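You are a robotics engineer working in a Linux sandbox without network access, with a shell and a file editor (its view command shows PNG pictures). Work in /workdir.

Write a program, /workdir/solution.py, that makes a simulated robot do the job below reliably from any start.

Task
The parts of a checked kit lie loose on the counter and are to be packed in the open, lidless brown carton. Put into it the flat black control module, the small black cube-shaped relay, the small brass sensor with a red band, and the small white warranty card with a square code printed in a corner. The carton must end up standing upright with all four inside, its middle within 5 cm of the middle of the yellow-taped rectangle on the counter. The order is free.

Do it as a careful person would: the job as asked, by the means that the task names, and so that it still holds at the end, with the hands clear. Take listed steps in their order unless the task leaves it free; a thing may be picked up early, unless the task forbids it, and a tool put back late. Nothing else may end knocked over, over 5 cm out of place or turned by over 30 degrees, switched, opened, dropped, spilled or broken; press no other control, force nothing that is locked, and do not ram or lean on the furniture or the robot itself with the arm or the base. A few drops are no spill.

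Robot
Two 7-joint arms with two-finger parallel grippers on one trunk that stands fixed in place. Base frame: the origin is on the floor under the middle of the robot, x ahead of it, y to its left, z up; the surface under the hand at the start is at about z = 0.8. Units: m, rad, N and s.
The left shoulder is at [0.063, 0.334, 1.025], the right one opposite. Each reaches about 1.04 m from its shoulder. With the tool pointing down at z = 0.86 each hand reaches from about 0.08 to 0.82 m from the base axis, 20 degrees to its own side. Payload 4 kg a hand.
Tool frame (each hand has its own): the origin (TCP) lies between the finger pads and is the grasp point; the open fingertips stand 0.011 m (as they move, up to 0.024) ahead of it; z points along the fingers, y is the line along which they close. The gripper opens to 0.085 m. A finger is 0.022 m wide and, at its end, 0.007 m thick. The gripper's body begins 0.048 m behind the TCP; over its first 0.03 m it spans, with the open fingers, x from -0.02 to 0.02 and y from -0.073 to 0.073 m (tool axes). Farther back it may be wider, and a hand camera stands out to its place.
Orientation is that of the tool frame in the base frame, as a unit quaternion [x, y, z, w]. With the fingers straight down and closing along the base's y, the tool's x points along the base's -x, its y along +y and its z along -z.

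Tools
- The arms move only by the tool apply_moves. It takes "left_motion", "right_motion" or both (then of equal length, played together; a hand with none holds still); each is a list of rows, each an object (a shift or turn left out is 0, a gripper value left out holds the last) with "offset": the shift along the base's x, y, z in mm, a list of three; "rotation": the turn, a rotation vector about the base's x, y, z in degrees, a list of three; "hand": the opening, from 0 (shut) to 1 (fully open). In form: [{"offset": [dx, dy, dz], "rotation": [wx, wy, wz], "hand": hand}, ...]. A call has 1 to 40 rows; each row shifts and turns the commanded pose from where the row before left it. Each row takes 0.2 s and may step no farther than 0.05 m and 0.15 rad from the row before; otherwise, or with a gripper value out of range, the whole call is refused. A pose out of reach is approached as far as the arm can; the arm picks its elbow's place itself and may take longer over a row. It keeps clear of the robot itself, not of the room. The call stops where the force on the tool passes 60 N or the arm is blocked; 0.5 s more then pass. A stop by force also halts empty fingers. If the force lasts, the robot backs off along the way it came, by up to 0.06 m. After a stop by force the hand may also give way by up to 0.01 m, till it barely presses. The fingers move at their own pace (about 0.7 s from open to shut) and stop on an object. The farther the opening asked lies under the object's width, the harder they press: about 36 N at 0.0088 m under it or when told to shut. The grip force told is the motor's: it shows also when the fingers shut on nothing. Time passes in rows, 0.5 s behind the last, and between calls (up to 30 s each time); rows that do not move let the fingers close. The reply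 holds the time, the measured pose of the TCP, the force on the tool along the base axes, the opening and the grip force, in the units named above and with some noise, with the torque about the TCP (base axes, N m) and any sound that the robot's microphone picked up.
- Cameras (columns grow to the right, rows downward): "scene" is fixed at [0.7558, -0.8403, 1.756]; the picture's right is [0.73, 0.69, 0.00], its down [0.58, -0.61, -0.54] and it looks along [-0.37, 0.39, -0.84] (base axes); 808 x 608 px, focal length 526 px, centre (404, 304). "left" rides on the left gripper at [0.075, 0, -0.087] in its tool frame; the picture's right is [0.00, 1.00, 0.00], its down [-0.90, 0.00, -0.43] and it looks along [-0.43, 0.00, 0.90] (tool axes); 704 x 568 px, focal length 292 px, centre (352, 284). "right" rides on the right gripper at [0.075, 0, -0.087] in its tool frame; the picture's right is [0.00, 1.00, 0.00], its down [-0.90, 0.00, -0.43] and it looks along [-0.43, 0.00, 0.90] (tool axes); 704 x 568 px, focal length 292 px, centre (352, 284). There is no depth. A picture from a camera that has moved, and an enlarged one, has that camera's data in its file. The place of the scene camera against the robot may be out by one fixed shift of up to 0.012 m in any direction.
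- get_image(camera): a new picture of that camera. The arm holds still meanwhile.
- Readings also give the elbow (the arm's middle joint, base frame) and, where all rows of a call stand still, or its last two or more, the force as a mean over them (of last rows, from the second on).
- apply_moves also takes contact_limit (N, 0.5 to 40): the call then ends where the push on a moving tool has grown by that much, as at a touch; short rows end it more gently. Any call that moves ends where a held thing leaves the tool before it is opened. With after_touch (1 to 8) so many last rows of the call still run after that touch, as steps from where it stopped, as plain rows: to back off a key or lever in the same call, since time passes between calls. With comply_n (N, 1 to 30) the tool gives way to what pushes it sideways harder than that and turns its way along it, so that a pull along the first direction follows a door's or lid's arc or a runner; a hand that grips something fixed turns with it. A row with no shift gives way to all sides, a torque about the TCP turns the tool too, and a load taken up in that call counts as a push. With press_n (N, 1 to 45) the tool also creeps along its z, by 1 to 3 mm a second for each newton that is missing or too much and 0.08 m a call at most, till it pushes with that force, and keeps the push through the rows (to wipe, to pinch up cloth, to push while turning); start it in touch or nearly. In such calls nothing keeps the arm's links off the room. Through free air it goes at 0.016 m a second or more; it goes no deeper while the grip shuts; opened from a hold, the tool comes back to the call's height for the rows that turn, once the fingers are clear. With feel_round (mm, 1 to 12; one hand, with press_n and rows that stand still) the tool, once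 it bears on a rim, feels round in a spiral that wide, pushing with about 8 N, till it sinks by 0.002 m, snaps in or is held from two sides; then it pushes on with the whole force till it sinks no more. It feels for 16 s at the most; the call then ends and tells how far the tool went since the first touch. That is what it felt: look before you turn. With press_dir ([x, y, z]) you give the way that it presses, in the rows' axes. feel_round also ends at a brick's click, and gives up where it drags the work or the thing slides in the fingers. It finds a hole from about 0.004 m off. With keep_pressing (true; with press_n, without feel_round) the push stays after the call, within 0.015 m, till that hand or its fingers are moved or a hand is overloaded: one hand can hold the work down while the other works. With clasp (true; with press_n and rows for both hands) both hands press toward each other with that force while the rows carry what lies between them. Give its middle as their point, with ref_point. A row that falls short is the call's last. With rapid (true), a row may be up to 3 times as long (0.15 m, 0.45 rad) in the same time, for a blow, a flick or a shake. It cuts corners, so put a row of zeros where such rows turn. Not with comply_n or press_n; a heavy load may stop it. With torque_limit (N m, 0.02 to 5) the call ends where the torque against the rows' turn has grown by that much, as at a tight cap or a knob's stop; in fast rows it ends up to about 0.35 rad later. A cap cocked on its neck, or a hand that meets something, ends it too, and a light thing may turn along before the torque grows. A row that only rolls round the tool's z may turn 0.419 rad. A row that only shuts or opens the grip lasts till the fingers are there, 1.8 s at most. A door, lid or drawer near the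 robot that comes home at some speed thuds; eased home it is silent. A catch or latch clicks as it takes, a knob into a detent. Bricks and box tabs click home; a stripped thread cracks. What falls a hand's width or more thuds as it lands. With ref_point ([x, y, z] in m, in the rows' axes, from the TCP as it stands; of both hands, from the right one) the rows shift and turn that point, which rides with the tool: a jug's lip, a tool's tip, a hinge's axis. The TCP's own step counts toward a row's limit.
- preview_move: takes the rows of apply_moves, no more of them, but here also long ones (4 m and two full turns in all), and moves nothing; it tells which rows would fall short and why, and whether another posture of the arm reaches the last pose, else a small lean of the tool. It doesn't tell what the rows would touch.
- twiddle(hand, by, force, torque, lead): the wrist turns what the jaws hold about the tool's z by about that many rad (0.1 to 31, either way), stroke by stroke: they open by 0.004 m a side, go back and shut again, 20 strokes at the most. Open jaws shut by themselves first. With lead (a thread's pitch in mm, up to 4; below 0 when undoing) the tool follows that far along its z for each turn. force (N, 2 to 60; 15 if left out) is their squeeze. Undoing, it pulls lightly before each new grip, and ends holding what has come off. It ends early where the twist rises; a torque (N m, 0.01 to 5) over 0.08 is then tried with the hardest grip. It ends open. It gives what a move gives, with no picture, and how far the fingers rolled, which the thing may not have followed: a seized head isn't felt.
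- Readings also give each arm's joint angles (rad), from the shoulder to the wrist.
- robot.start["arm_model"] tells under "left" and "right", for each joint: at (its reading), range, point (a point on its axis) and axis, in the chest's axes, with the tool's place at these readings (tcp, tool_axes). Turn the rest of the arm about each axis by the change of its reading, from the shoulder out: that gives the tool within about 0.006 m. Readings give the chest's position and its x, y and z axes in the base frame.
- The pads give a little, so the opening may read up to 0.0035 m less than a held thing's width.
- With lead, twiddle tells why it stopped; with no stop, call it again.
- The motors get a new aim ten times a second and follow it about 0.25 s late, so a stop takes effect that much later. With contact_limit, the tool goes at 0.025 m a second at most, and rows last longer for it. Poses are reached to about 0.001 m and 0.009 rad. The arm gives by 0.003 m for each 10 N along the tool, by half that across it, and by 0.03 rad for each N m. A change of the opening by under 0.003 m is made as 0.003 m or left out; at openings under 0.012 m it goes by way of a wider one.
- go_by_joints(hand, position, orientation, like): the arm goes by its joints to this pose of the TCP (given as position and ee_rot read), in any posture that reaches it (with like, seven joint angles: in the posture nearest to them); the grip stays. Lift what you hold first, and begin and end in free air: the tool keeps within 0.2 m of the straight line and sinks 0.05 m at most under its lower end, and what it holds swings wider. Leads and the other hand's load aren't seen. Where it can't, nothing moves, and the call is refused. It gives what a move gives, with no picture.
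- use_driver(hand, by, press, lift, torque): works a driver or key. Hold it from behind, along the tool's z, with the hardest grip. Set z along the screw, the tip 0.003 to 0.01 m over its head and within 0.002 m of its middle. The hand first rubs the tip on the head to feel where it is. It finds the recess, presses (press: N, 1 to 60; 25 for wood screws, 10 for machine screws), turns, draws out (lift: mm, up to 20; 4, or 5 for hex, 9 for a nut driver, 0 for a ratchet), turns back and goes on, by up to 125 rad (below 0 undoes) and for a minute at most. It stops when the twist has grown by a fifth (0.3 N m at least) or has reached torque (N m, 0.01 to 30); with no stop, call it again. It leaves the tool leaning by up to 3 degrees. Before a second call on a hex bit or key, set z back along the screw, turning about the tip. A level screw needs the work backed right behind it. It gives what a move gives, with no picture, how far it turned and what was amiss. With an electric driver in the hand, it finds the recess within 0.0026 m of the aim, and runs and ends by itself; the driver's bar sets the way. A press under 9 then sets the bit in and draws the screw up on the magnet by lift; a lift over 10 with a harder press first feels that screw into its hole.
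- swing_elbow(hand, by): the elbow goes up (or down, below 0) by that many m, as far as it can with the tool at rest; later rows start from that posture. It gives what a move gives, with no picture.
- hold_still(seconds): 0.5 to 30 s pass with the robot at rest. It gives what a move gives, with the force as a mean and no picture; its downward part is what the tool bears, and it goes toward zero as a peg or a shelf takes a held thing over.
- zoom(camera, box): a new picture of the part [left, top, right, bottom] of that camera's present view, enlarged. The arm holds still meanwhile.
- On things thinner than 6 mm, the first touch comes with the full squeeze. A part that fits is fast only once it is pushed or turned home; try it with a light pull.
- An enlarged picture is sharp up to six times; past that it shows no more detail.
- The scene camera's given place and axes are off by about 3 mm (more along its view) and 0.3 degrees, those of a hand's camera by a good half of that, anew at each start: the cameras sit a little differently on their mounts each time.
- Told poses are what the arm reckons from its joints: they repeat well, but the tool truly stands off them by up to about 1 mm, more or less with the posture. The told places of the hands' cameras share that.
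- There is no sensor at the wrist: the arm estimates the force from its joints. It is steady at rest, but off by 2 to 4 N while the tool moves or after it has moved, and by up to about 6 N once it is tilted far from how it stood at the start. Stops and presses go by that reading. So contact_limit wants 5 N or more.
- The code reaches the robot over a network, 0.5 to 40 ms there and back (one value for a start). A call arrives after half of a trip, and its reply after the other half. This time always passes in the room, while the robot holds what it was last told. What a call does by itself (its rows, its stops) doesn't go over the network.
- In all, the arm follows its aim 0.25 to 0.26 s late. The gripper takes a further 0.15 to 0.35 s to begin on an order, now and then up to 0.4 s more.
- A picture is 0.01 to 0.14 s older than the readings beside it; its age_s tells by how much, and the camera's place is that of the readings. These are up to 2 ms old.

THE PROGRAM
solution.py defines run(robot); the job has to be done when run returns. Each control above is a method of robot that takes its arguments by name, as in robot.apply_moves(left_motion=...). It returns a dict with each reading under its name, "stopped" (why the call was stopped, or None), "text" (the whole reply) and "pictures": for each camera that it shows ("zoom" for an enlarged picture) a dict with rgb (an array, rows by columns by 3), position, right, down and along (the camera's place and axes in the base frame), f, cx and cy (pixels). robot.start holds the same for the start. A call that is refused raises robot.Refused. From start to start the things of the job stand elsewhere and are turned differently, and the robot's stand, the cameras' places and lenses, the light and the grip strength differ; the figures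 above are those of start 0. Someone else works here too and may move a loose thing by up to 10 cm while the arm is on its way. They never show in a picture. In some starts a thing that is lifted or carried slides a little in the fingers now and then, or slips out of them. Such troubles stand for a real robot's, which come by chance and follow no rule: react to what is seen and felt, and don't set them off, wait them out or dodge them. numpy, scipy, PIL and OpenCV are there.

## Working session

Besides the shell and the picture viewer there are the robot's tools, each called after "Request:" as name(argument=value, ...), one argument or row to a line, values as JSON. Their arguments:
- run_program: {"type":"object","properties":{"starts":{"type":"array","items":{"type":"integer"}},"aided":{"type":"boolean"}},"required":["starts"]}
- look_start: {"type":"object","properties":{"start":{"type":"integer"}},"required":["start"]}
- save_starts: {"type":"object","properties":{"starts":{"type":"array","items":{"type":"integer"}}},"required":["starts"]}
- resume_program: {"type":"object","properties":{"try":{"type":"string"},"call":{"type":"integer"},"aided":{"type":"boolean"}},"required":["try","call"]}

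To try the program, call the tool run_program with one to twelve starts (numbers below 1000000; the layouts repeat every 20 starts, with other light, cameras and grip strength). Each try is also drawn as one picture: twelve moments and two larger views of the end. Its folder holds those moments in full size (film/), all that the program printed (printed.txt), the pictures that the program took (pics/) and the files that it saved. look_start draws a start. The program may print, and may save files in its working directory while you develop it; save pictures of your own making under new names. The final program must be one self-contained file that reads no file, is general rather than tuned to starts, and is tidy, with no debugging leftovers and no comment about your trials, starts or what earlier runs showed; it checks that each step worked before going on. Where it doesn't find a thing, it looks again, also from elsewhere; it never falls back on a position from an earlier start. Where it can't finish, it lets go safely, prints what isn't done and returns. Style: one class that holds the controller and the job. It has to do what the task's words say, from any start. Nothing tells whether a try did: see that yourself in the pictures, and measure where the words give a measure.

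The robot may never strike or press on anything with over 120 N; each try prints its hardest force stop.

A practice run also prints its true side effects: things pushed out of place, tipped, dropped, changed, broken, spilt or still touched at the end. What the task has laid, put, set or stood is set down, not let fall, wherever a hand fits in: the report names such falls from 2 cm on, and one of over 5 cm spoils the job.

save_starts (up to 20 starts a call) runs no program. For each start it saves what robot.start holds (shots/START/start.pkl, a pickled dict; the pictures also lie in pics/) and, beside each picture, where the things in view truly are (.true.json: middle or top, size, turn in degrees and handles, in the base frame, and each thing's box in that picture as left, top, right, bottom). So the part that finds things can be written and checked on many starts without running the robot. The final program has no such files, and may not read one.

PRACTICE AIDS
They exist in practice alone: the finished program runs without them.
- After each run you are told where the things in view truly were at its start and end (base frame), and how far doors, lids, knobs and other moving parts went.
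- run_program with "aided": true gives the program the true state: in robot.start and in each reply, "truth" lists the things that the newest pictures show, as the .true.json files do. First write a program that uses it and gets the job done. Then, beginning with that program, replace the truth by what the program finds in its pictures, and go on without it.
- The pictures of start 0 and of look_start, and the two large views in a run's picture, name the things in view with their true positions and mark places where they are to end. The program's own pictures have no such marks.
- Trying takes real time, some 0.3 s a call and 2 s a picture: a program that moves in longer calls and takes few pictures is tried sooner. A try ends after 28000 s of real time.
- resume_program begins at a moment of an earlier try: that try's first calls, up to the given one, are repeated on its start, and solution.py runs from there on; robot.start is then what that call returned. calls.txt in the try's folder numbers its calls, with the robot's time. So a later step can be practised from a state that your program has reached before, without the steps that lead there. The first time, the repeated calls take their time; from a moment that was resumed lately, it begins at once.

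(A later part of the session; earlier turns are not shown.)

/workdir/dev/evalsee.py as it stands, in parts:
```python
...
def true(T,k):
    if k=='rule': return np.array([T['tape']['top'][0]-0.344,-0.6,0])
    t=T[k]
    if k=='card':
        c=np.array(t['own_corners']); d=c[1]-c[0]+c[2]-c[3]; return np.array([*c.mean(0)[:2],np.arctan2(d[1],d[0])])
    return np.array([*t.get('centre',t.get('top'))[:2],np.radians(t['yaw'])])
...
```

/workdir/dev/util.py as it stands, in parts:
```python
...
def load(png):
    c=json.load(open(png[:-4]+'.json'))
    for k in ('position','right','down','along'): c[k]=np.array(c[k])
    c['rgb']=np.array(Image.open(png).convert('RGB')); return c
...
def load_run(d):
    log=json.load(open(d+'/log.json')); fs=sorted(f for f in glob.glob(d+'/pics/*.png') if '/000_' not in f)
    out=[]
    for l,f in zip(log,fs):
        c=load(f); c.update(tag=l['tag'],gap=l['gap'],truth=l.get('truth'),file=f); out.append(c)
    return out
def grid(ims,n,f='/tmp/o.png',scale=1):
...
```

```bash
cd /workdir; cat dev/head.py; cat dev/see.py
```

```text
"""Packs the kit into the carton and stands the carton in the taped rectangle.

The right arm does the work and its camera does the looking. A thing's place is (x, y, yaw). A tool pose is
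(x, y, z, yaw, lean x, lean y): fingers straight down, turned by yaw, then tilted toward the lean vector by its length.
"""
from collections import namedtuple
from itertools import product

import cv2
import numpy as np
from scipy import ndimage
from scipy.spatial.transform import Rotation

TOP = 0.8          # height of the counter
FLOOR = 0.004      # thickness of the carton's floor
WALL = 0.003       # thickness of the carton's walls
OPEN = 0.085       # widest opening of the jaws
PARTS = ('module', 'relay', 'sensor')

Shape = namedtuple('Shape', 'size plane least terms')
Thing = namedtuple('Thing', 'shape place score')
View = namedtuple('View', 'camera rgb clear')


def unit(angle):
    return np.array([np.cos(angle), np.sin(angle)])


def wrap(angle, period=2 * np.pi):
    return (angle + period / 2) % period - period / 2


def ramp(value, low, high):
    return np.clip((value - low) / (high - low), 0, 1)


def to_base(place, x, y):
    """Base coordinates of a point given in a thing's own frame."""
    c, s = unit(place[2])
    return place[0] + c * x - s * y, place[1] + s * x + c * y


def to_own(place, x, y):
    """A thing's own coordinates of a point given in the base frame."""
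    c, s = unit(place[2])
    return c * (x - place[0]) + s * (y - place[1]), c * (y - place[1]) - s * (x - place[0])


def outside(thing, x, y):
    """How far points lie outside a thing's footprint; below zero within it."""
    u, v = to_own(thing.place, x, y)
    du, dv = np.abs(u) - thing.shape.size[0] / 2, np.abs(v) - thing.shape.size[1] / 2
    return np.hypot(np.maximum(du, 0), np.maximum(dv, 0)) + np.minimum(np.maximum(du, dv), 0)


def term(cue, *boxes):
    """A cue that is expected on boxes (x0, x1, y0, y1; mm, own frame), as its name and sample points."""
    points = []
    for x0, x1, y0, y1 in boxes:
        most = 24 if x0 == x1 or y0 == y1 else 6
        counts = [int(min(most, 1 + span / 2)) for span in (x1 - x0, y1 - y0)]
        points += product(np.linspace(x0, x1, counts[0]), np.linspace(y0, y1, counts[1]))
    return cue, np.array(points) / 1000


def outline(x0, x1, y0, y1):
    """The four straight edges of a rectangle."""
    return ([term('edge x', (x, x, y0 + 2, y1 - 2)) for x in (x0, x1)]
            + [term('edge y', (x0 + 2, x1 - 2, y, y)) for y in (y0, y1)])


def sides(cue, x, y, width):
    """A cue along each side of a centred rectangle with half sizes x and y, in a band that reaches inward."""
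    return [term(cue, box) for box in ((-x, width - x, -y, y), (x - width, x, -y, y),
                                       (-x, x, -y, width - y), (-x, x, y - width, y))]


def black_block(length, width, height):
    x, y = length / 2, width / 2
    return Shape((length / 1000, width / 1000, height / 1000), height / 1000, 0.4,
                 outline(-x, x, -y, y) + [term('black', (3 - x, x - 3, 3 - y, y - 3))])


# The ways each thing can lie: its size, the height at which it is matched, the least score and what it looks like.
SHAPES = {
    'module': [black_block(88, 70, 26), black_block(88, 26, 70), black_block(70, 26, 88)],
    'relay': [Shape((0.028, 0.037, 0.026), 0.026, 0.4,
                    outline(-14, 14, -18.5, 7) + [term('black', (-11, 11, -16, 4)), term('brass', (-6, 6, 10, 16))])],
    'sensor': [Shape((0.021, 0.044, 0.018), 0.01, 0.6,
                     [term('red', (-5, 5, 4, 11)), term('not red', (-14, -11, 4, 12), (11, 14, 4, 12)),
                      term('not red', (-6, 6, 17, 22)), term('not red', (-7, 7, -8, -2)),
                      term('brass', (-8, 8, -4, -1)), term('brass', (-3, 3, -20, -8)),
                      term('not brass', (-9, -4, 17, 23), (4, 9, 17, 23)),
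                      term('edge x', (-7.5, -7.5, 4, 10), (7.5, 7.5, 4, 10)),
                      term('edge x', (-5, -5, -20, -8), (5, 5, -20, -8)),
                      term('edge x', (-1.5, -1.5, 16, 21), (1.5, 1.5, 16, 21)),
                      term('edge y', (-10, -7, -6, -6), (7, 10, -6, -6), (-2, 2, -22, -22))])],
    'card': [Shape((0.105, 0.075, 0.001), 0.0, 0.4,
                   outline(-52.5, 52.5, -37.5, 37.5) + [term('white', (-48, 48, -33, 33))]
                   + sides('not white', 60, 45, 3))],
    'carton': [Shape((0.2, 0.13, 0.088), 0.088, 0.4, outline(-99.5, 99.5, -64.5, 64.5) + sides('brown', 95, 60, 8))],
    'tape': [Shape((0.25, 0.18, 0.0), 0.0, 0.4, sides('brass', 123, 88, 8) + outline(-125, 125, -90, 90))],
    'rule': [Shape((0.022, 0.4, 0.0), 0.0, 0.3,
                   [term('edge x', (x, x, -200, 200)) for x in (-11, 11)]
                   + [term('teal', (-8, 8, -200, 200)), term('black', (15, 25, -200, 200))])],
}


class Grid:
    """Square cells over a part of the counter."""

    def __init__(self, low, high, cell):
        self.low, self.cell = np.array(low, float), cell
        self.x, self.y = np.meshgrid(np.arange(low[0], high[0], cell, dtype=np.float32),
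                                     np.arange(low[1], high[1], cell, dtype=np.float32), indexing='ij')
    # ------------------------------------------------------------------ seeing

    @staticmethod
    def pixels(camera, x, y, z):
        """Column and row at which a camera shows points of the base frame."""
        d = [x - np.float32(camera['position'][0]), y - np.float32(camera['position'][1]),
             z - np.float32(camera['position'][2])]
        right, down, along = (sum(np.float32(a) * b for a, b in zip(camera[axis], d))
                              for axis in ('right', 'down', 'along'))
        scale = camera['f'] / np.maximum(along, 0.005)
        return (np.float32(right * scale + camera['cx'] - 0.5), np.float32(down * scale + camera['cy'] - 0.5))

    def flatten(self, view, grid, z, carton=None):
        """A view laid on the level plane at height z, and where nothing hides that plane."""
        u, v = self.pixels(view.camera, grid.x, grid.y, np.float32(z))
        rgb = cv2.remap(view.rgb, u, v, cv2.INTER_LINEAR, borderMode=cv2.BORDER_REPLICATE)
        clear = cv2.remap(view.clear, u, v, cv2.INTER_NEAREST) > 0
        if carton:
            clear &= ~self.behind_walls(carton, view.camera['position'], grid, z)
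        return rgb.astype(np.float32) / self.counter_colour, clear

    @staticmethod
    def behind_walls(carton, eye, grid, z):
        """The cells at height z that the carton's walls hide from an eye."""
        share = np.float32(max(TOP + carton.shape.size[2] - z, 0) / (eye[2] - z))
        own = to_own(np.float32(carton.place), grid.x, grid.y)
        eye = to_own(carton.place, eye[0], eye[1])
        enter, leave, inside = 0, 1, True
        for p, e, size in zip(own, eye, carton.shape.size):
            run = (np.float32(e) - p) * share + 1e-9
            a, b = (-size / 2 - 0.003 - p) / run, (size / 2 + 0.003 - p) / run
            enter, leave = np.maximum(enter, np.minimum(a, b)), np.minimum(leave, np.maximum(a, b))
            inside = inside & (np.maximum(np.abs(p), np.abs(p + run)) < size / 2 - 0.004)
        return (enter < leave) & ~inside

    def balance(self, views):
        """Takes the counter's colour as the grey that all other colours are measured by."""
        grid = Grid((0.36, -0.7), (0.7, 0.05), 0.005)
        seen = [rgb[clear] for rgb, clear in (self.flatten(view, grid, TOP) for view in views)]
        self.counter_colour = self.counter_colour * np.median(np.concatenate(seen), axis=0)

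    @staticmethod
    def colour_cue(name, rgb):
        r, g, b = rgb[..., 0], rgb[..., 1], rgb[..., 2]
        if name == 'red':
            return ramp((r - 1.5 * g + 0.5 * b) / (r + 0.2), 0.15, 0.35)
        if name == 'brass':
            return ramp((np.minimum(r, g) - b) / (g + 0.3), 0.08, 0.28)
        if name == 'brown':
            return ramp((r - b) / (r + 0.3), 0.08, 0.2) * ramp(r, 0.4, 0.8)
        if name == 'teal':
            return ramp((np.minimum(g, b) - r) / (g + 0.3), -0.02, 0.08) * ramp(g, 1.4, 2.0)
        if name == 'white':
            return ramp(np.minimum(r, b), 1.6, 2.2)
        return ramp(g, 2.6, 1.8) * ramp((r - b) / (r + 0.3), 0.3, 0.18)

    def cue_maps(self, views, grid, z, shape, carton):
        """The cues that a shape asks for on the plane at height z, averaged over the views that show each cell.

        Edges are kept as the cosine and sine of twice their direction, so that texture and parallax cancel out.
        """
        colours = {cue.split()[-1] for cue, _ in shape.terms if not cue.startswith('edge')}
        maps = {name: np.zeros(grid.x.shape, np.float32) for name in colours | {'cos', 'sin'}}
        total = np.zeros(grid.x.shape, np.float32)
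        for view in views:
            rgb, clear = self.flatten(view, grid, z, carton)
            if not clear.any():
                continue
            eye = np.float32(view.camera['position'])
            weight = clear * (0.09 / ((grid.x - eye[0]) ** 2 + (grid.y - eye[1]) ** 2 + (eye[2] - z) ** 2)) ** 2
            level = np.log(cv2.GaussianBlur(rgb, (0, 0), max(0.6, 0.0006 / grid.cell)) + 0.3)
            gx = cv2.Sobel(level, cv2.CV_32F, 0, 1, scale=0.001 / 8 / grid.cell)
            gy = cv2.Sobel(level, cv2.CV_32F, 1, 0, scale=0.001 / 8 / grid.cell)
            xx, yy, xy = (cv2.transform(a, np.full((1, 3), 1 / 3)) for a in (gx * gx, gy * gy, gx * gy))
            strength = weight / (xx + yy + (0.03 if grid.cell < 0.0015 else 0.018) ** 2)
            maps['cos'] += (xx - yy) * strength
            maps['sin'] += 2 * xy * strength
            for name in colours:
                maps[name] += weight * self.colour_cue(name, rgb)
            total += weight
        maps = {name: values / np.maximum(total, 1e-6) for name, values in maps.items()}
        maps.update({'not ' + name: (total > 0) - maps[name] for name in colours})
        maps['blind'] = (total == 0).astype(np.float32)
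        return maps

    @staticmethod
    def match(maps, grid, shape, allowed, yaws):
        """For each allowed cell, the best score of a shape centred there and the yaw that gives it.

        The score is the geometric mean of the shape's terms, so every one of them has to show.
        """
        cells = np.flatnonzero(allowed)
        best, best_yaw = np.zeros(len(cells)), np.zeros(len(cells))
        for yaw in yaws:
            across = np.float32(np.cos(2 * yaw)) * maps['cos'] + np.float32(np.sin(2 * yaw)) * maps['sin']
            alive, total = np.arange(len(cells)), np.zeros(len(cells))
            for cue, points in shape.terms:
                values = {'edge x': across, 'edge y': -across}[cue] if cue.startswith('edge') else maps[cue]
                di, dj = np.rint(np.array(to_base((0, 0, yaw), *points.T)) / grid.cell).astype(int)
                index = cells[alive, None] + di * grid.x.shape[1] + dj
                value = (values + 0.25 * maps['blind']).take(index, mode='clip').mean(axis=1)
                total[alive] += np.log(np.maximum(value, 0) + 0.05)
                if len(alive) > 3000:
                    alive = alive[value > 0.03]
            score = np.exp(total[alive] / len(shape.terms)) - 0.05
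            better = score > best[alive]
            best[alive[better]], best_yaw[alive[better]] = score[better], yaw
        return np.c_[grid.x.flat[cells], grid.y.flat[cells], best_yaw], best

    def refine(self, views, name, thing, play=0.005, turn=0.1):
        """The best fit of a thing close to where it is thought to be."""
        shape, place = thing.shape, thing.place
        carton = None if name == 'carton' else self.things.get('carton')
        z = TOP + shape.plane + (FLOOR if carton and outside(carton, *place[:2]) < -0.01 else 0)
        radius = max(np.hypot(*points.T).max() for _, points in shape.terms)
        half = radius + play + 0.004
        grid = Grid(place[:2] - half, place[:2] + half, 0.0005 if radius < 0.1 else 0.001)
        allowed = np.hypot(grid.x - place[0], grid.y - place[1]) <= play
        yaws = place[2] + np.linspace(-turn, turn, 2 * int(turn * max(radius, 0.04) / 0.001) + 1)
        places, scores = self.match(self.cue_maps(views, grid, z, shape, carton), grid, shape, allowed, yaws)
        weights = np.maximum(scores - 0.97 * scores.max(), 0) + 1e-12
        return Thing(shape, np.average(places, axis=0, weights=weights), scores.max())

    def candidates(self, views, name, shape, low, high):
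        """The best fits of a shape whose middle lies between two corners, best first."""
        radius = max(np.hypot(*points.T).max() for _, points in shape.terms)
        grid = Grid(np.subtract(low, radius + 0.004), np.add(high, radius + 0.004), 0.0015 if radius < 0.04 else 0.002)
        carton = None if name == 'carton' else self.things.get('carton')
        maps = self.cue_maps(views, grid, TOP + shape.plane, shape, carton)
        allowed = (grid.x > low[0]) & (grid.x < high[0]) & (grid.y > low[1]) & (grid.y < high[1])
        allowed &= (np.indices(allowed.shape).sum(axis=0) % 2 == 0) & (maps['blind'] == 0)
        step = min(0.17, 0.005 / radius)
        yaws = np.arange(0, 2 * np.pi if name in ('relay', 'sensor') else np.pi, step)
        places, scores = self.match(maps, grid, shape, allowed, np.arange(-0.3, 0.3, step) if name == 'rule' else yaws)
        found = []
        while len(found) < 4 and scores.size and scores.max() > 0.1:
            place = places[scores.argmax()]
            found.append(self.refine(views, name, Thing(shape, place, 0), turn=step))
            scores[np.hypot(*(places[:, :2] - place[:2]).T) < 0.012] = 0
        return sorted(found, key=lambda thing: -thing.score)
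```

```bash
cd /workdir; cat dev/aided_v1.py; cat dev/evalsee.py; cat dev/util.py
```

```text
import json
import numpy as np
from scipy.spatial.transform import Rotation

TOP = 0.8
DOWN = np.diag([-1.0, 1.0, -1.0])
FULL = 0.085
KEY = {'module': 'control module', 'relay': 'relay', 'sensor': 'temperature sensor', 'card': 'warranty card',
       'carton': 'open carton', 'tape': 'packing area'}


def unit(a):
    return np.array([np.cos(a), np.sin(a)])


def wrap(a, period=2 * np.pi):
    return (a + period / 2) % period - period / 2


class Packer:
    def __init__(self, robot):
        self.robot = robot
        self.now = robot.start
        pts = np.array(robot.start['arm_model']['right']['point']) + robot.start['chest position']
        tcp = np.array(robot.start['arm_model']['right']['tcp']) + robot.start['chest position']
        self.shoulder = pts[1]
        self.hand_length = np.linalg.norm(tcp - pts[5])
        self.reach = np.linalg.norm(pts[3] - pts[1]) + np.linalg.norm(pts[5] - pts[3]) - 0.02
        self.truth = {}
        self.log = []
        self.note(robot.start)

    def note(self, rep):
        for t in rep.get('truth', []):
            for k, v in KEY.items():
                if t['name'].startswith(v):
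                    self.truth[k] = t

    def true(self, k):
        t = self.truth[k]
        if k == 'card':
            c = np.array(t['own_corners'])
            d = c[1] - c[0] + c[2] - c[3]
            return np.array([*c.mean(0)[:2], np.arctan2(d[1], d[0])])
        return np.array([*t.get('centre', t.get('top'))[:2], np.radians(t['yaw'])])

    @staticmethod
    def axes(pose):
        return Rotation.from_rotvec([pose[5], -pose[4], 0]).as_matrix() @ Rotation.from_rotvec([0, 0, pose[3]]).as_matrix() @ DOWN

    def azimuth(self, p):
        return np.arctan2(p[1] - self.shoulder[1], p[0] - self.shoulder[0])

    def pose(self):
        p = np.array(self.now['right_position'])
        R = Rotation.from_quat(self.now['right_ee_rot']).as_matrix()
        z = R[:, 2]
        flat = np.hypot(z[0], z[1])
        lean = z[:2] / max(flat, 1e-9) * np.arctan2(flat, -z[2])
        y = Rotation.from_rotvec([-lean[1], lean[0], 0]).apply(R[:, 1])
        yaw = np.arctan2(-y[0], y[1])
        guess = self.azimuth(p) + np.pi + self.now['right_joint angles'][6]
        return np.array([*p, guess + wrap(yaw - guess), *lean])

    def reachable(self, p, yaw, lean=(0, 0)):
        out = unit(self.azimuth(p))
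        for k in range(60):
            for s in (1, -1):
                pose = np.array([*p, yaw, *(np.array(lean) + s * 0.01 * k * out)])
                d = np.linalg.norm(pose[:3] - self.hand_length * self.axes(pose)[:, 2] - self.shoulder)
                if 0.27 < d < self.reach:
                    return pose
        return np.array([*p, yaw, *lean])

    def handy(self, p, yaw, period=np.pi):
        mid = self.azimuth(p) + np.pi - 0.2
        return mid + wrap(yaw - mid, period)

    def move(self, *poses, step=0.04, turn=0.12, gap=None, **limits):
        path = [self.pose()]
        for goal in poses:
            a, d = path[-1], np.array(goal) - path[-1]
            n = int(np.ceil(max(1, np.linalg.norm(d[:3]) / step, (abs(d[3]) + np.linalg.norm(d[4:])) / turn)))
            path += [a + d * (i + 1) / n for i in range(n)]
        rows = [{'offset': ((b[:3] - a[:3]) * 1000).tolist(),
                 'rotation': np.degrees(Rotation.from_matrix(self.axes(b) @ self.axes(a).T).as_rotvec()).tolist()}
                for a, b in zip(path, path[1:])]
        if gap is not None:
            rows[0]['hand'] = float(np.clip(gap / FULL, 0, 1))
        if not limits:
            rows += [{}, {}]
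        for i in range(0, len(rows), 40):
            self.now = self.robot.apply_moves(right_motion=rows[i:i + 40], **limits)
            if self.now['stopped']:
                break
        e = self.pose() - poses[-1]
        if self.now['stopped'] or np.abs(e[:3]).max() > 0.003 or np.abs(e[3:]).max() > 0.02:
            print('  t', self.now['time_s'], 'STOP', str(self.now['stopped'])[:150], 'err', np.round(e, 3), 'q', self.now['right_joint angles'])
        return not self.now['stopped']

    def grip(self, gap):
        self.now = self.robot.apply_moves(right_motion=[{'hand': float(np.clip(gap / FULL, 0, 1))}])
        return self.now['right_finger_gap']

    def look(self, tag):
        rep = self.robot.get_image(camera='right')
        self.note(rep)
        pic = rep['pictures']['right']
        self.log.append({'tag': tag, 'pos': pic['position'].tolist(), 'gap': self.now['right_finger_gap'], 'truth': dict(self.truth)})
        return pic

    def show(self, tag, *keys):
        n = self.now
        print(tag, 't', n['time_s'], np.round(self.pose(), 3), 'gap', n['right_finger_gap'], 'gf', n['right_gripper_force'], 'F', n['right_contact_force'])
        for k in keys:
            t = self.truth[k]
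            print('    ', k, t['centre'], t.get('yaw'), t.get('tilt'), t.get('own_corners', ''))

    @staticmethod
    def tip(gap):
        return np.interp(gap, [0, 0.02, 0.035, 0.051, 0.07, 0.085], [0.0245, 0.0243, 0.023, 0.0203, 0.016, 0.0115])

    def survey(self):
        for x, ys in ((0.36, (-0.32, -0.5, -0.68)), (0.62, (-0.68, -0.5, -0.32, -0.14, 0.04)), (0.36, (0.04, -0.14))):
            for y in ys:
                self.move(self.reachable([x, y, 1.06], np.pi / 2), gap=FULL)
                self.look('survey')

    def close_look(self, name, at, yaw):
        for dx, dy in ((0.03, 0.07), (0.03, -0.07), (-0.06, 0.0)):
            R = self.axes([0, 0, 0, yaw, 0, 0])
            p = np.array([*at[:2], 0.97]) + R @ [dx - 0.02, dy, 0]
            self.move(self.reachable(p, yaw), gap=FULL)
            self.look('close ' + name)

    def pack(self, name):
        width, slot, lean = {'module': (0.07, (-0.018, 0), 0), 'relay': (0.028, (0.045, 0.028), 0.26), 'sensor': (0.021, (0.045, -0.026), 0.26)}[name]
        at = self.true(name)
        yaw = self.handy(at, at[2] + (0 if name == 'module' else np.pi / 2))
        self.close_look(name, at, yaw)
        at = self.true(name)
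        gap = min(FULL, width + 0.022)
        grasp = self.reachable([*at[:2], TOP + 0.004 + self.tip(width)], yaw)
        self.move(self.reachable([*at[:2], 0.93], yaw), gap=gap)
        self.move(self.reachable(grasp[:3] + [0, 0, 0.045], yaw))
        self.look('last ' + name)
        self.show('pre', name)
        self.move(grasp, step=0.005, contact_limit=8)
        self.grip(0)
        self.show('shut')
        self.move(self.reachable([*at[:2], 0.945], yaw, grasp[4:]), step=0.02)
        self.look('held ' + name)
        self.show('lifted', name)
        c = self.true('carton')
        a = np.pi / 2 + wrap(c[2] - np.pi / 2, np.pi) if self.axis is None else self.axis + wrap(c[2] - self.axis, np.pi)
        self.axis = a
        xy = c[:2] + slot[0] * unit(a) + slot[1] * unit(a + np.pi / 2)
        y2 = self.handy(xy, a - np.pi / 2)
        self.move(self.reachable([*xy, 0.945], y2), step=0.03)
        self.look('over ' + name)
        self.show('over', name, 'carton')
        low = self.reachable([*xy, grasp[2] - 0.004], y2, lean * unit(a))
        self.move(low + [0, 0, 0.12, 0, 0, 0])
        self.move(low + [0, 0, 0.02, 0, 0, 0], step=0.005, contact_limit=8)
        self.move(low, step=0.002, contact_limit=5)
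        self.look('down ' + name)
        self.show('down', name, 'carton')
        self.grip(width + 0.012)
        self.move(low + [0, 0, 0.11, 0, 0, 0], step=0.02)
        self.move(self.reachable([*c[:2], 1.0], y2), gap=FULL)
        self.look('placed ' + name)
        self.show('placed', name, 'carton')

    def carton(self):
        c, t = self.true('carton'), self.true('tape')
        a = self.axis + wrap(c[2] - self.axis, np.pi)
        goal = a + wrap(t[2] - a, np.pi)
        v = unit(a + np.pi / 2) * 0.0635
        side = 1 if unit(goal + np.pi / 2)[0] < 0 else -1
        p0 = c[:2] + side * v
        p1 = t[:2] + side * unit(goal + np.pi / 2) * 0.0635
        y0 = self.handy(p0, a + (goal - a) / 2) - (goal - a) / 2
        z = 0.888 - 0.030 + 0.0245
        self.move(self.reachable([*p0, 0.96], y0), gap=0.035)
        self.look('last carton')
        self.move(self.reachable([*p0, z + 0.04], y0))
        self.move(self.reachable([*p0, z], y0), step=0.005, contact_limit=8)
        self.grip(0)
        self.look('shut carton')
        self.show('shut', 'carton')
        self.move(self.reachable([*p0, z + 0.025], y0), step=0.008)
        self.look('held carton')
        self.show('lifted', 'carton', 'module', 'relay', 'sensor')
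        y1 = y0 + goal - a
        self.move(self.reachable([*(p1 - [0.05, 0]), z + 0.025], y1), self.reachable([*p1, z + 0.025], y1), step=0.02, turn=0.08)
        self.look('held carton')
        self.show('there', 'carton')
        self.move(self.reachable([*p1, z - 0.005], y1), step=0.003, contact_limit=6)
        self.show('down')
        self.grip(0.03)
        self.move(self.reachable([*p1, 1.0], y1), step=0.02)
        self.look('placed carton')
        self.show('placed', 'carton', 'module', 'relay', 'sensor')

    def card(self):
        edge = self.true('tape')[0] - 0.355
        c = self.true('card')
        self.close_look('card', c, np.pi)
        c = self.true('card')
        a = wrap(c[2] - np.pi / 2, np.pi)
        p = c[:2] + 0.015 * unit(a)
        self.move([*p, 0.93, np.pi + a, 0, 0], gap=0.051)
        self.move([*p, 0.86, np.pi + a, 0, 0])
        self.look('last card')
        self.move([*p, 0.83, np.pi + a, 0, 0])
        self.move([*p, 0.812, np.pi + a, 0, 0], step=0.003, contact_limit=5)
        self.now = self.robot.apply_moves(right_motion=[{}] * 3, press_n=8)
        z = self.pose()[2]
        self.move([edge + 0.0215, c[1], z, np.pi, 0, 0], step=0.008, turn=0.04, press_n=8)
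        self.move([edge + 0.0215, c[1], 0.93, np.pi, 0, 0])
        self.look('slid card')
        self.show('slid', 'card')
        c = self.true('card')
        level = [np.pi / 2, np.pi / 2, 0]
        self.move([edge - 0.09, c[1], 0.92, *level], gap=0.035)
        self.move([edge - 0.09, c[1], 0.8, *level])
        self.look('level card')
        self.move([edge - 0.030, c[1], 0.8, *level], step=0.005, contact_limit=8)
        self.grip(0)
        self.show('shut')
        self.move([edge - 0.030, c[1], 0.83, *level], step=0.01)
        self.move([edge + 0.12, c[1], 0.95, *level], step=0.03)
        self.look('held card')
        self.show('held', 'card')
        k = self.true('carton')
        a = np.pi / 2 + wrap(k[2] - np.pi / 2, np.pi)
        u = unit(a)
        lean = -np.radians(40) * u
        yaw = a + np.pi / 2
        self.move([*(k[:2] - 0.02 * u), 0.97, yaw, *lean], step=0.03)
        self.look('over card')
        self.show('over', 'card', 'carton')
        self.move([*(k[:2] + 0.0 * u), 0.892, yaw, *lean], step=0.005, contact_limit=8)
        self.look('down card')
        self.show('down', 'card', 'carton')
        self.move([*(k[:2] - 0.012 * u), 0.875, yaw, *lean], step=0.003, contact_limit=8)
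        self.look('down card')
        self.show('down', 'card', 'carton')
        self.grip(0.024)
        self.look('down card')
        self.show('open', 'card', 'carton')
        self.move([*(k[:2] - 0.006 * u), 0.868, yaw, *lean], step=0.003, contact_limit=8)
        self.look('down card')
        self.show('open', 'card', 'carton')
        self.move([*(k[:2] - 0.004 * u), 0.90, yaw, *lean], step=0.003, contact_limit=8)
        self.look('down card')
        self.show('open', 'card', 'carton')
        self.move([*(k[:2] + 0.02 * u), 0.97, yaw, *lean], step=0.01)
        self.move(self.reachable([*(k[:2] - [0.05, 0]), 1.02], yaw), gap=FULL)
        self.look('placed card')
        self.show('placed', 'card', 'carton')

    def run(self):
        p = np.array(self.now['left_position'])
        d = (np.array([0.40, 0.30, 1.15]) - p) / 14
        self.now = self.robot.apply_moves(left_motion=[{'offset': (d * 1000).tolist(), 'rotation': [0, 0, -3]}] * 14)
        self.axis = None
        try:
            self.survey()
            for name in ('sensor', 'relay', 'module'):
                self.pack(name)
            self.carton()
            self.card()
        finally:
            json.dump(self.log, open('log.json', 'w'))


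def run(robot):
    np.set_printoptions(suppress=True, linewidth=200)
    Packer(robot).run()
import sys,time
exec(open('dev/util.py').read())
exec(open('dev/head.py').read())
exec("class P:\n"+open('dev/see.py').read())
def mk(c):
    v,u=np.indices((568,704))
    ok=(u>1)&(u<702)&(v>1)&((v<318)|((abs(u-352)<95)&(v<460))|((abs(u-352)>175)&(v<385)))
    return View(c,c['rgb'],ok.astype(np.uint8))
def true(T,k):
    if k=='rule': return np.array([T['tape']['top'][0]-0.344,-0.6,0])
    t=T[k]
    if k=='card':
        c=np.array(t['own_corners']); d=c[1]-c[0]+c[2]-c[3]; return np.array([*c.mean(0)[:2],np.arctan2(d[1],d[0])])
    return np.array([*t.get('centre',t.get('top'))[:2],np.radians(t['yaw'])])
def err(t,T,k):
    e=t.place-true(T,k); return '(%.1f %.1f %.1f)%.2f'%(e[0]*1e3,e[1]*1e3,np.degrees(wrap(e[2],2*np.pi if k in('relay','sensor') else np.pi)),t.score)
if __name__=='__main__':
  for d in sorted(glob.glob('runs/00[45]*')):
    R=load_run(d); T=R[9]['truth']; p=P(); p.things={}; p.counter_colour=np.ones(3,np.float32)
    V=[mk(c) for c in R[:10]]; p.balance(V); print(d)
    for k in ['carton','tape','rule','card','module','relay','sensor']:
        t0=time.time()
        f=p.candidates(V,k,SHAPES[k][0],*(((0.15,-0.603),(0.45,-0.597)) if k=='rule' else ((0.22,-0.82),(0.86,0.15))))
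        p.things[k]=f[0]
        far=[t for t in f if np.hypot(*(t.place-true(T,k))[:2])>0.012]
        s='  %-7s %s next %s  %.1fs'%(k,err(f[0],T,k),err(far[0],T,k) if far else '',time.time()-t0)
        C=[mk(c) for c in R if c['tag']=='close '+k]
        if C:
            g=p.candidates(C,k,SHAPES[k][0],f[0].place[:2]-0.12,f[0].place[:2]+0.12)
            far=[t for t in g if np.hypot(*(t.place-true(T,k))[:2])>0.012]
            s+=' | close %s next %.2f single %s'%(err(g[0],T,k),far[0].score if far else 0,[round(float(p.refine([c],k,g[0]).score),2) for c in C])
        print(s)
import numpy as np, cv2, json, glob, pickle
from PIL import Image
def load(png):
    c=json.load(open(png[:-4]+'.json'))
    for k in ('position','right','down','along'): c[k]=np.array(c[k])
    c['rgb']=np.array(Image.open(png).convert('RGB')); return c
def project(c,P):
    d=np.asarray(P)-c['position']; z=d@c['along']
    return np.stack([c['cx']+c['f']*(d@c['right'])/z,c['cy']+c['f']*(d@c['down'])/z],-1)
def save(a,f='/tmp/o.png'): Image.fromarray(np.clip(a,0,255).astype(np.uint8)).save(f)
def load_run(d):
    log=json.load(open(d+'/log.json')); fs=sorted(f for f in glob.glob(d+'/pics/*.png') if '/000_' not in f)
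    out=[]
    for l,f in zip(log,fs):
        c=load(f); c.update(tag=l['tag'],gap=l['gap'],truth=l.get('truth'),file=f); out.append(c)
    return out
def grid(ims,n,f='/tmp/o.png',scale=1):
    h=max(i.shape[0] for i in ims); w=max(i.shape[1] for i in ims)
    W=np.zeros(((len(ims)+n-1)//n*h,n*w,3),np.uint8)
    for k,i in enumerate(ims):
        if i.ndim==2: i=np.dstack([i]*3)
        W[k//n*h:k//n*h+i.shape[0],k%n*w:k%n*w+i.shape[1]]=np.clip(i,0,255)
    if scale!=1: W=cv2.resize(W,None,fx=scale,fy=scale,interpolation=cv2.INTER_AREA if scale<1 else cv2.INTER_CUBIC)
    save(W,f)
```

View /workdir/start0/pics/000_scene.png

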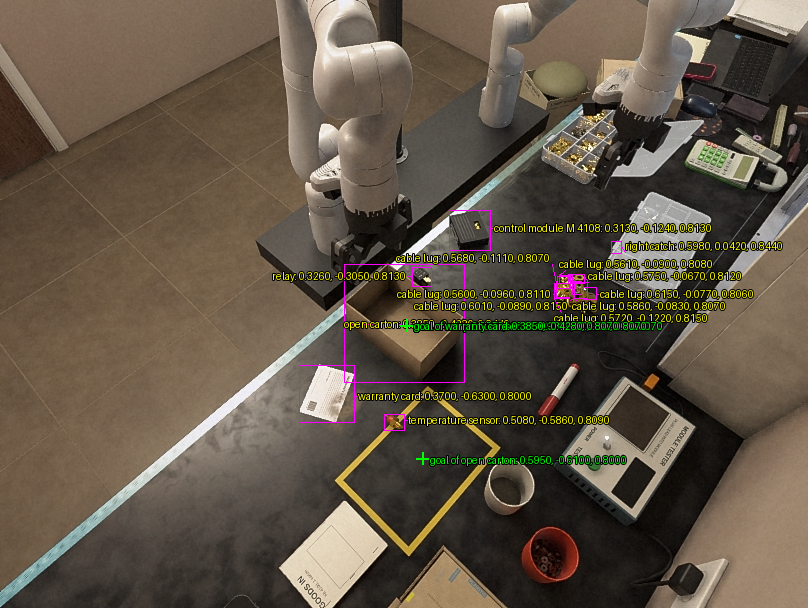

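```bash
cd /workdir; cat dev/t3.py; cat dev/t4.py; cat dev/base.py; python3 - <<'E'
exec(open('dev/util.py').read())
R=load_run('runs/004_start0')
print([ (i,c['tag'],c['gap']) for i,c in enumerate(R)])
grid([R[i]['rgb'] for i in (1,4,14,15,16,17)],3,scale=0.75)
E
python3 -c "
import json
for t in json.load(open('/workdir/shots/0/pics/000_scene.true.json')) if isinstance(json.load(open('/workdir/shots/0/pics/000_scene.true.json')),list) else json.load(open('/workdir/shots/0/pics/000_scene.true.json'))['things']: print({k:v for k,v in t.items() if k in('name','centre','top','size','yaw')})
" 2>&1 | cut -c1-220
```

```text
exec(open('dev/util.py').read())
import warnings; warnings.simplefilter('ignore')
np.set_printoptions(precision=2,suppress=True,linewidth=200)
def ortho(c,X,Y,z):
    uv=(project(c,np.stack([X,Y,0*X+z],-1))-0.5).astype(np.float32)
    im=cv2.remap(c['rgb'],uv[...,0],uv[...,1],cv2.INTER_LINEAR).astype(np.float32)
    u,v=uv[...,0],uv[...,1]
    ok=(u>1)&(u<702)&(v>1)&((v<318)|((abs(u-352)<95)&(v<460))|((abs(u-352)>175)&(v<385)))
    im[~ok]=np.nan; return im
ims=[];ims2=[]
for d in sorted(glob.glob('runs/00[45]*')):
    R=load_run(d); T=R[9]['truth']
    X,Y=np.meshgrid(np.arange(0.36,0.7,0.004),np.arange(-0.7,0.05,0.004),indexing='ij')
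    S=np.array([ortho(c,X,Y,0.8) for c in R[:10]]); g=np.nanmedian(S.reshape(-1,3),0)
    def col(p,z,h=0.003):
        X,Y=np.meshgrid(p[0]+np.linspace(-h,h,5),p[1]+np.linspace(-h,h,5))
        return (np.nanmedian(np.array([ortho(c,X,Y,z) for c in R[:10]]).reshape(-1,3),0)/g).round(1)
    t=T['tape']['top']
    print(d[5:],g,'card',col(T['card']['centre'],0.8,0.02),'tape',col([t[0],t[1]-0.119],0.8),'carton',col(T['carton']['centre'],0.888,0.05),'rule',col([t[0]-0.344,t[1]-0.05],0.8),'mod',col(T['module']['centre'],0.826,0.02))
    for name,z,out in (('sensor',0.809,ims),('relay',0.826,ims2)):
        t=T[name]; a=np.radians(t['yaw']); A,B=np.meshgrid(np.arange(-0.03,0.03,0.0003),np.arange(-0.03,0.03,0.0003))
        X=t['centre'][0]+A*np.cos(a)-B*np.sin(a); Y=t['centre'][1]+A*np.sin(a)+B*np.cos(a)
        for vs in ([c for c in R if c['tag']=='close '+name],R[:10]):
            im=np.nan_to_num(np.nanmedian([ortho(c,X,Y,z) for c in vs],0))/g*60
            im[::33,::3]=255; im[::3,::33]=255
            out.append(im)
grid(ims[0::2]+ims[1::2]+ims2[0::2]+ims2[1::2],8)
__name__='x'
exec(open('dev/evalsee.py').read())
E=[]
for s in range(20):
    st=pickle.load(open(f'shots/{s}/start.pkl','rb')); c=st['pictures']['right']
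    tr=json.load(open(f'shots/{s}/pics/000_scene.true.json'))['things']
    T={'card':[t for t in tr if 'warranty' in t['name']][0]}
    p=P(); p.things={}; p.counter_colour=np.ones(3,np.float32); V=[mk(c)]; p.balance(V)
    t=p.refine(V,'card',Thing(SHAPES['card'][0],true(T,'card'),0),play=0.01)
    E.append([*(t.place-true(T,'card'))[:2]*1e3,t.score])
E=np.array(E); print(E.round(1).T); print(E.mean(0),E.std(0))
import numpy as np, time, pickle
from scipy.spatial.transform import Rotation as Rot, Slerp
DOWN=np.diag([-1.,1.,-1.])
def rz(a): return Rot.from_rotvec([0,0,a]).as_matrix()
def rv(v): return Rot.from_rotvec(v).as_matrix()
class B:
    def __init__(s,robot):
        s.r=robot; s.last=robot.start
    def pose(s,h='right'):
        return np.array(s.last[h+'_position']),Rot.from_quat(s.last[h+'_ee_rot']).as_matrix()
    def show(s,tag,h='right'):
        l=s.last
        print(tag,'t',l['time_s'],'stop',l['stopped'],l[h+'_position'],l[h+'_ee_rot'],'F',l[h+'_contact_force'],'gap',l[h+'_finger_gap'],'gf',l[h+'_gripper_force'],'q',np.round(l[h+'_joint angles'],2).tolist(),'pics',list(l.get('pictures',{})))
    def rows(s,p,R,h='right',step=0.04,turn=0.14,hand=None,frm=None):
        p0,R0=frm or s.pose(h)
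        d=np.array(p)-p0; w=Rot.from_matrix(R@R0.T).as_rotvec()
        n=int(max(1,np.ceil(np.linalg.norm(d)/step),np.ceil(np.linalg.norm(w)/turn)))
        row={'offset':(d/n*1000).tolist(),'rotation':np.degrees(w/n).tolist()}
        if hand is not None: row['hand']=hand
        return [dict(row) for _ in range(n)]
    def play(s,rows,h='right',**kw):
        for i in range(0,len(rows),40):
            s.last=s.r.apply_moves(**{h+'_motion':rows[i:i+40]},**kw)
            if s.last['stopped']: break
        return s.last
    def move(s,p,R,h='right',step=0.04,turn=0.14,hand=None,**kw):
        return s.play(s.rows(p,R,h,step,turn,hand),h,**kw)
    def pic(s,c='right'):
        o=s.r.get_image(camera=c); return o['pictures'][c]
    def thing(s,name,rep=None):
        for t in (rep or s.r.start)['truth']:
            if name in t['name']: return t
class Kin:
    def __init__(s,start,h='right'):
        m=start['arm_model'][h]; C=np.array(start['chest axes']).T; c=np.array(start['chest position'])
        s.at=np.array(m['at']); s.lim=np.array(m['range'])
        s.P=np.array(m['point'])@C.T+c; s.A=np.array(m['axis'])@C.T; s.A/=np.linalg.norm(s.A,axis=1)[:,None]
        s.tcp=C@np.array(m['tcp'])+c; s.R=Rot.from_matrix(C@np.array(m['tool_axes']).T).as_matrix()
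    def fk(s,q):
        R=np.eye(3);t=np.zeros(3);P=[];A=[]
        for i in range(7):
            P.append(R@s.P[i]+t);A.append(R@s.A[i])
            Ri=rv(s.A[i]*(q[i]-s.at[i])); t=t+R@(s.P[i]-Ri@s.P[i]); R=R@Ri
        return R@s.tcp+t,R@s.R,np.array(P),np.array(A)
    def ik(s,p,R,q0,n=100):
        q=np.array(q0,float)
        for _ in range(n):
            t,Rt,P,A=s.fk(q)
            e=np.r_[p-t,0.3*Rot.from_matrix(R@Rt.T).as_rotvec()]
            if np.linalg.norm(e)<1e-4: return q,True
            J=np.r_[np.cross(A,t-P).T,0.3*A.T]
            dq=J.T@np.linalg.solve(J@J.T+1e-4*np.eye(6),e)
            q=np.clip(q+dq*min(1,0.3/np.abs(dq).max()),s.lim[:,0]+.03,s.lim[:,1]-.03)
        return q,False
[(0, 'survey', 0.0851), (1, 'survey', 0.0851), (2, 'survey', 0.0851), (3, 'survey', 0.0851), (4, 'survey', 0.0851), (5, 'survey', 0.0851), (6, 'survey', 0.0851), (7, 'survey', 0.0851), (8, 'survey', 0.0851), (9, 'survey', 0.0851), (10, 'close sensor', 0.0851), (11, 'close sensor', 0.0851), (12, 'close sensor', 0.0851), (13, 'last sensor', 0.0437), (14, 'held sensor', 0.0209), (15, 'over sensor', 0.0209), (16, 'down sensor', 0.0209), (17, 'placed sensor', 0.0847), (18, 'close relay', 0.0847), (19, 'close relay', 0.0847), (20, 'close relay', 0.0847), (21, 'last relay', 0.0502), (22, 'held relay', 0.0281), (23, 'over relay', 0.0281), (24, 'down relay', 0.0281), (25, 'placed relay', 0.0851), (26, 'close module', 0.0851), (27, 'close module', 0.0851), (28, 'close module', 0.0851), (29, 'last module', 0.0851), (30, 'held module', 0.0699), (31, 'over module', 0.0699), (32, 'down module', 0.0699), (33, 'placed module', 0.0851), (34, 'last carton', 0.0357), (35, 'shut carton', 0.0027), (36, 'held carton', 0.0027), (37, 'held carton', 0.0027), (38, 'placed carton', 0.03), (39, 'close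 card', 0.0851), (40, 'close card', 0.0851), (41, 'close card', 0.0851), (42, 'last card', 0.0513), (43, 'slid card', 0.0513), (44, 'level card', 0.0353), (45, 'held card', 0.0015), (46, 'over card', 0.0011), (47, 'down card', 0.0011), (48, 'down card', 0.0011), (49, 'down card', 0.0243), (50, 'down card', 0.0243), (51, 'down card', 0.0243), (52, 'placed card', 0.0851)]
{'name': 'control module M 4108', 'centre': [0.313, -0.124, 0.813], 'size': [0.088, 0.07, 0.026], 'yaw': -33.0}
{'name': 'open carton', 'centre': [0.385, -0.428, 0.844], 'size': [0.2, 0.13, 0.088], 'yaw': -178.0}
{'name': 'relay', 'centre': [0.326, -0.305, 0.813], 'size': [0.028, 0.037, 0.026], 'yaw': -95.0}
{'name': 'temperature sensor', 'centre': [0.508, -0.586, 0.809], 'size': [0.021, 0.044, 0.018], 'yaw': 94.0}
{'name': 'warranty card', 'centre': [0.37, -0.63, 0.8]}
{'name': 'packing area', 'top': [0.595, -0.61, 0.8], 'size': [0.25, 0.18], 'yaw': -90.0}
{'name': 'right catch', 'centre': [0.598, 0.042, 0.844]}
{'name': 'cable lug', 'centre': [0.575, -0.067, 0.812], 'size': [0.039, 0.017, 0.008], 'yaw': 69.0}
{'name': 'cable lug', 'centre': [0.56, -0.096, 0.811], 'size': [0.039, 0.017, 0.008], 'yaw': -95.0}
{'name': 'cable lug', 'centre': [0.561, -0.09, 0.808], 'size': [0.039, 0.017, 0.008], 'yaw': -27.0}
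{'name': 'cable lug', 'centre': [0.586, -0.083, 0.807], 'size': [0.039, 0.017, 0.008], 'yaw': -44.0}
{'name': 'cable lug', 'centre': [0.601, -0.089, 0.815], 'size': [0.039, 0.017, 0.008], 'yaw': 156.0}
{'name': 'cable lug', 'centre': [0.572, -0.122, 0.815], 'size': [0.039, 0.017, 0.008], 'yaw': 172.0}
{'name': 'cable lug', 'centre': [0.566, -0.098, 0.804], 'size': [0.039, 0.017, 0.008], 'yaw': -139.0}
{'name': 'cable lug', 'centre': [0.615, -0.077, 0.806], 'size': [0.039, 0.017, 0.008], 'yaw': -7.0}
{'name': 'cable lug', 'centre': [0.568, -0.111, 0.807], 'size': [0.039, 0.017, 0.008], 'yaw': 96.0}
```

View /tmp/o.png

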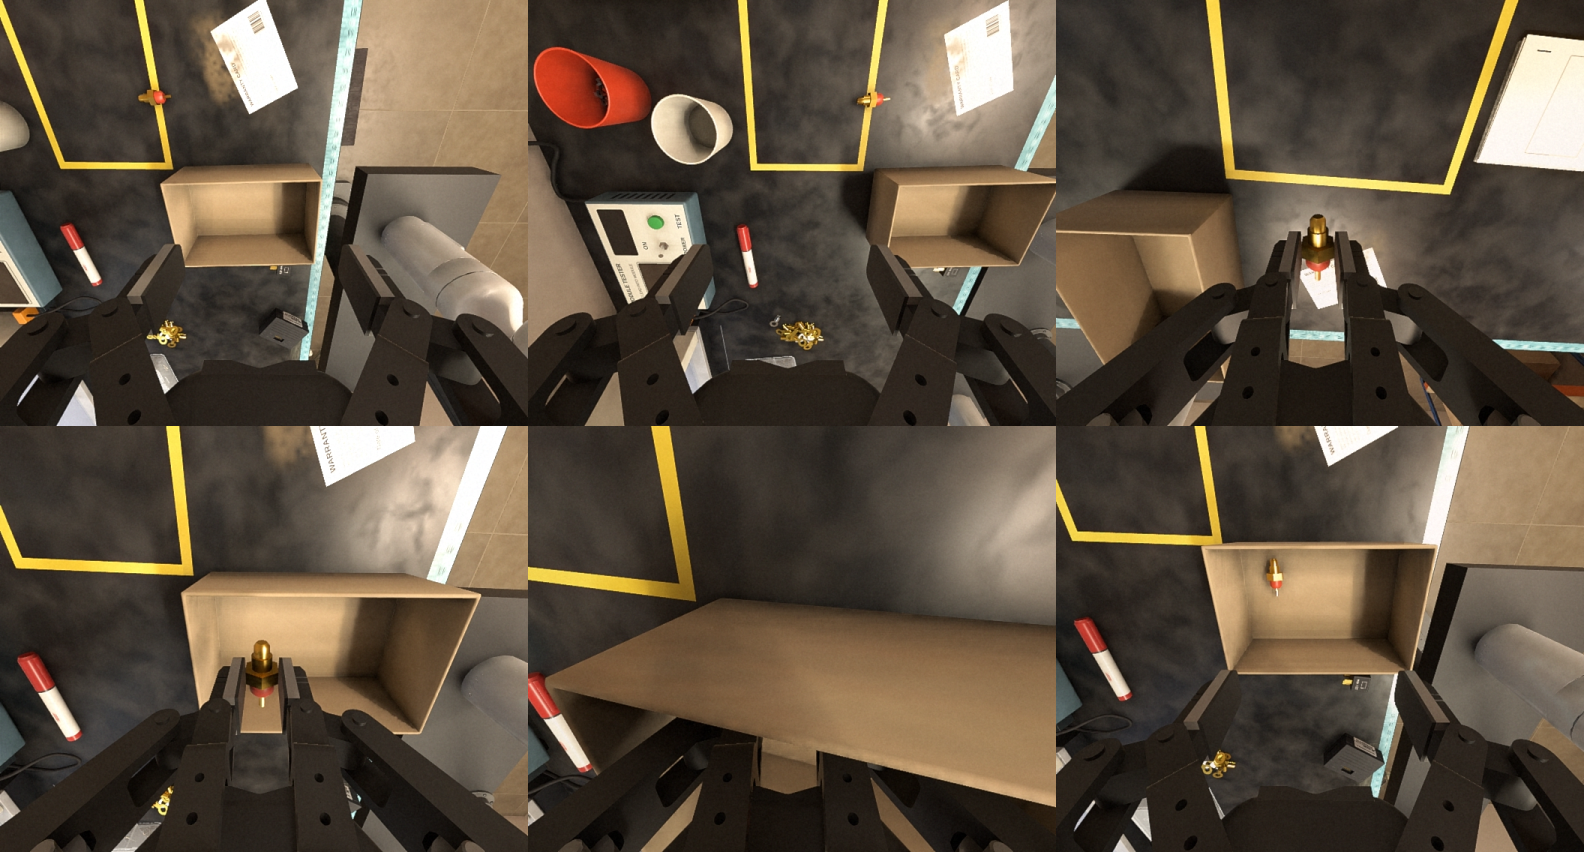

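```bash
cd /workdir; python3 - <<'E'
import json,numpy as np
for s in range(20):
    T={t['name'].split(' M ')[0]:t for t in json.load(open(f'/workdir/shots/{s}/pics/000_scene.true.json'))['things']}
    for c in ('left','right'):
        for t in json.load(open(f'/workdir/shots/{s}/pics/000_{c}.true.json'))['things']: T.setdefault(t['name'].split(' M ')[0],t)
    def f(k):
        if k not in T: return '%-22s'%'?'
        t=T[k]; p=t.get('centre',t.get('top')); return '%.3f %6.3f %5.0f   '%(p[0],p[1],t.get('yaw',0))
    print('%2d'%s,*[f(k) for k in ('packing area','open carton','control module','relay','temperature sensor')])
E
```

```text
 0 0.595 -0.610   -90    0.385 -0.428  -178    0.313 -0.124   -33    0.326 -0.305   -95    0.508 -0.586    94   
 1 0.645 -0.560   -90    0.524 -0.247   -84    0.344 -0.153  -170    0.663 -0.337  -125    0.722 -0.530   -20   
 2 0.595 -0.610   -90    0.472 -0.413   166    0.291 -0.395  -168    0.434 -0.194  -148    0.485 -0.549   103   
 3 0.695 -0.610   -90    0.450 -0.340    92    0.428 -0.027  -124    0.682 -0.347    -3    0.607 -0.218  -111   
 4 0.645 -0.610   -90    0.557 -0.375   -15    0.341 -0.153    75    0.639 -0.178   170    0.655 -0.588   -61   
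 5 0.695 -0.610   -90    0.544 -0.367   -93    0.557 -0.177   160    0.699 -0.458  -109    0.733 -0.533   106   
 6 0.595 -0.610   -90    0.336 -0.406   -99    0.416 -0.157   -23    0.527 -0.187  -124    0.604 -0.373   -46   
 7 0.595 -0.610   -90    0.402 -0.383   177    0.327 -0.106   148    0.477 -0.139    94    0.641 -0.420    33   
 8 0.695 -0.560   -90    0.516 -0.314     1    0.478  0.037   -69    0.555 -0.068    20    0.744 -0.228  -172   
 9 0.595 -0.660   -90    0.389 -0.481    87    0.360 -0.073  -160    0.516 -0.239   -63    0.729 -0.522   169   
10 0.595 -0.610   -90    0.348 -0.473    16    0.329 -0.133   139    0.503 -0.491    94    0.423 -0.602    50   
11 0.645 -0.610   -90    0.349 -0.353    84    0.415 -0.080   140    0.584 -0.329   179    0.677 -0.490    38   
12 0.645 -0.610   -90    0.389 -0.433  -175    0.482 -0.154   -43    0.547 -0.264   117    0.640 -0.191    75   
13 0.595 -0.610   -90    0.379 -0.447    13    0.360 -0.108   -98    0.533 -0.222   180    0.485 -0.615   -91   
14 0.645 -0.660   -90    0.397 -0.403     8    0.423 -0.067    -2    0.629 -0.339    70    0.683 -0.642   -86   
15 0.695 -0.560   -90    0.415 -0.354    91    0.540 -0.080   126    0.470 -0.202   -45    0.758 -0.150  -108   
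16 0.595 -0.610   -90    0.356 -0.466  -165    0.336 -0.221    47    0.615 -0.232   147    0.390 -0.339   170   
17 0.595 -0.660   -90    0.364 -0.440  -103    0.409 -0.137   138    0.644 -0.507   -98    0.547 -0.547  -117   
18 0.645 -0.610   -90    0.384 -0.448  -180    0.380 -0.211    90    0.679 -0.235  -174    0.525 -0.445   -20   
19 0.695 -0.660   -90    0.508 -0.389    88    0.585 -0.054   -79    0.554 -0.561   -63    0.759 -0.592   108   
```

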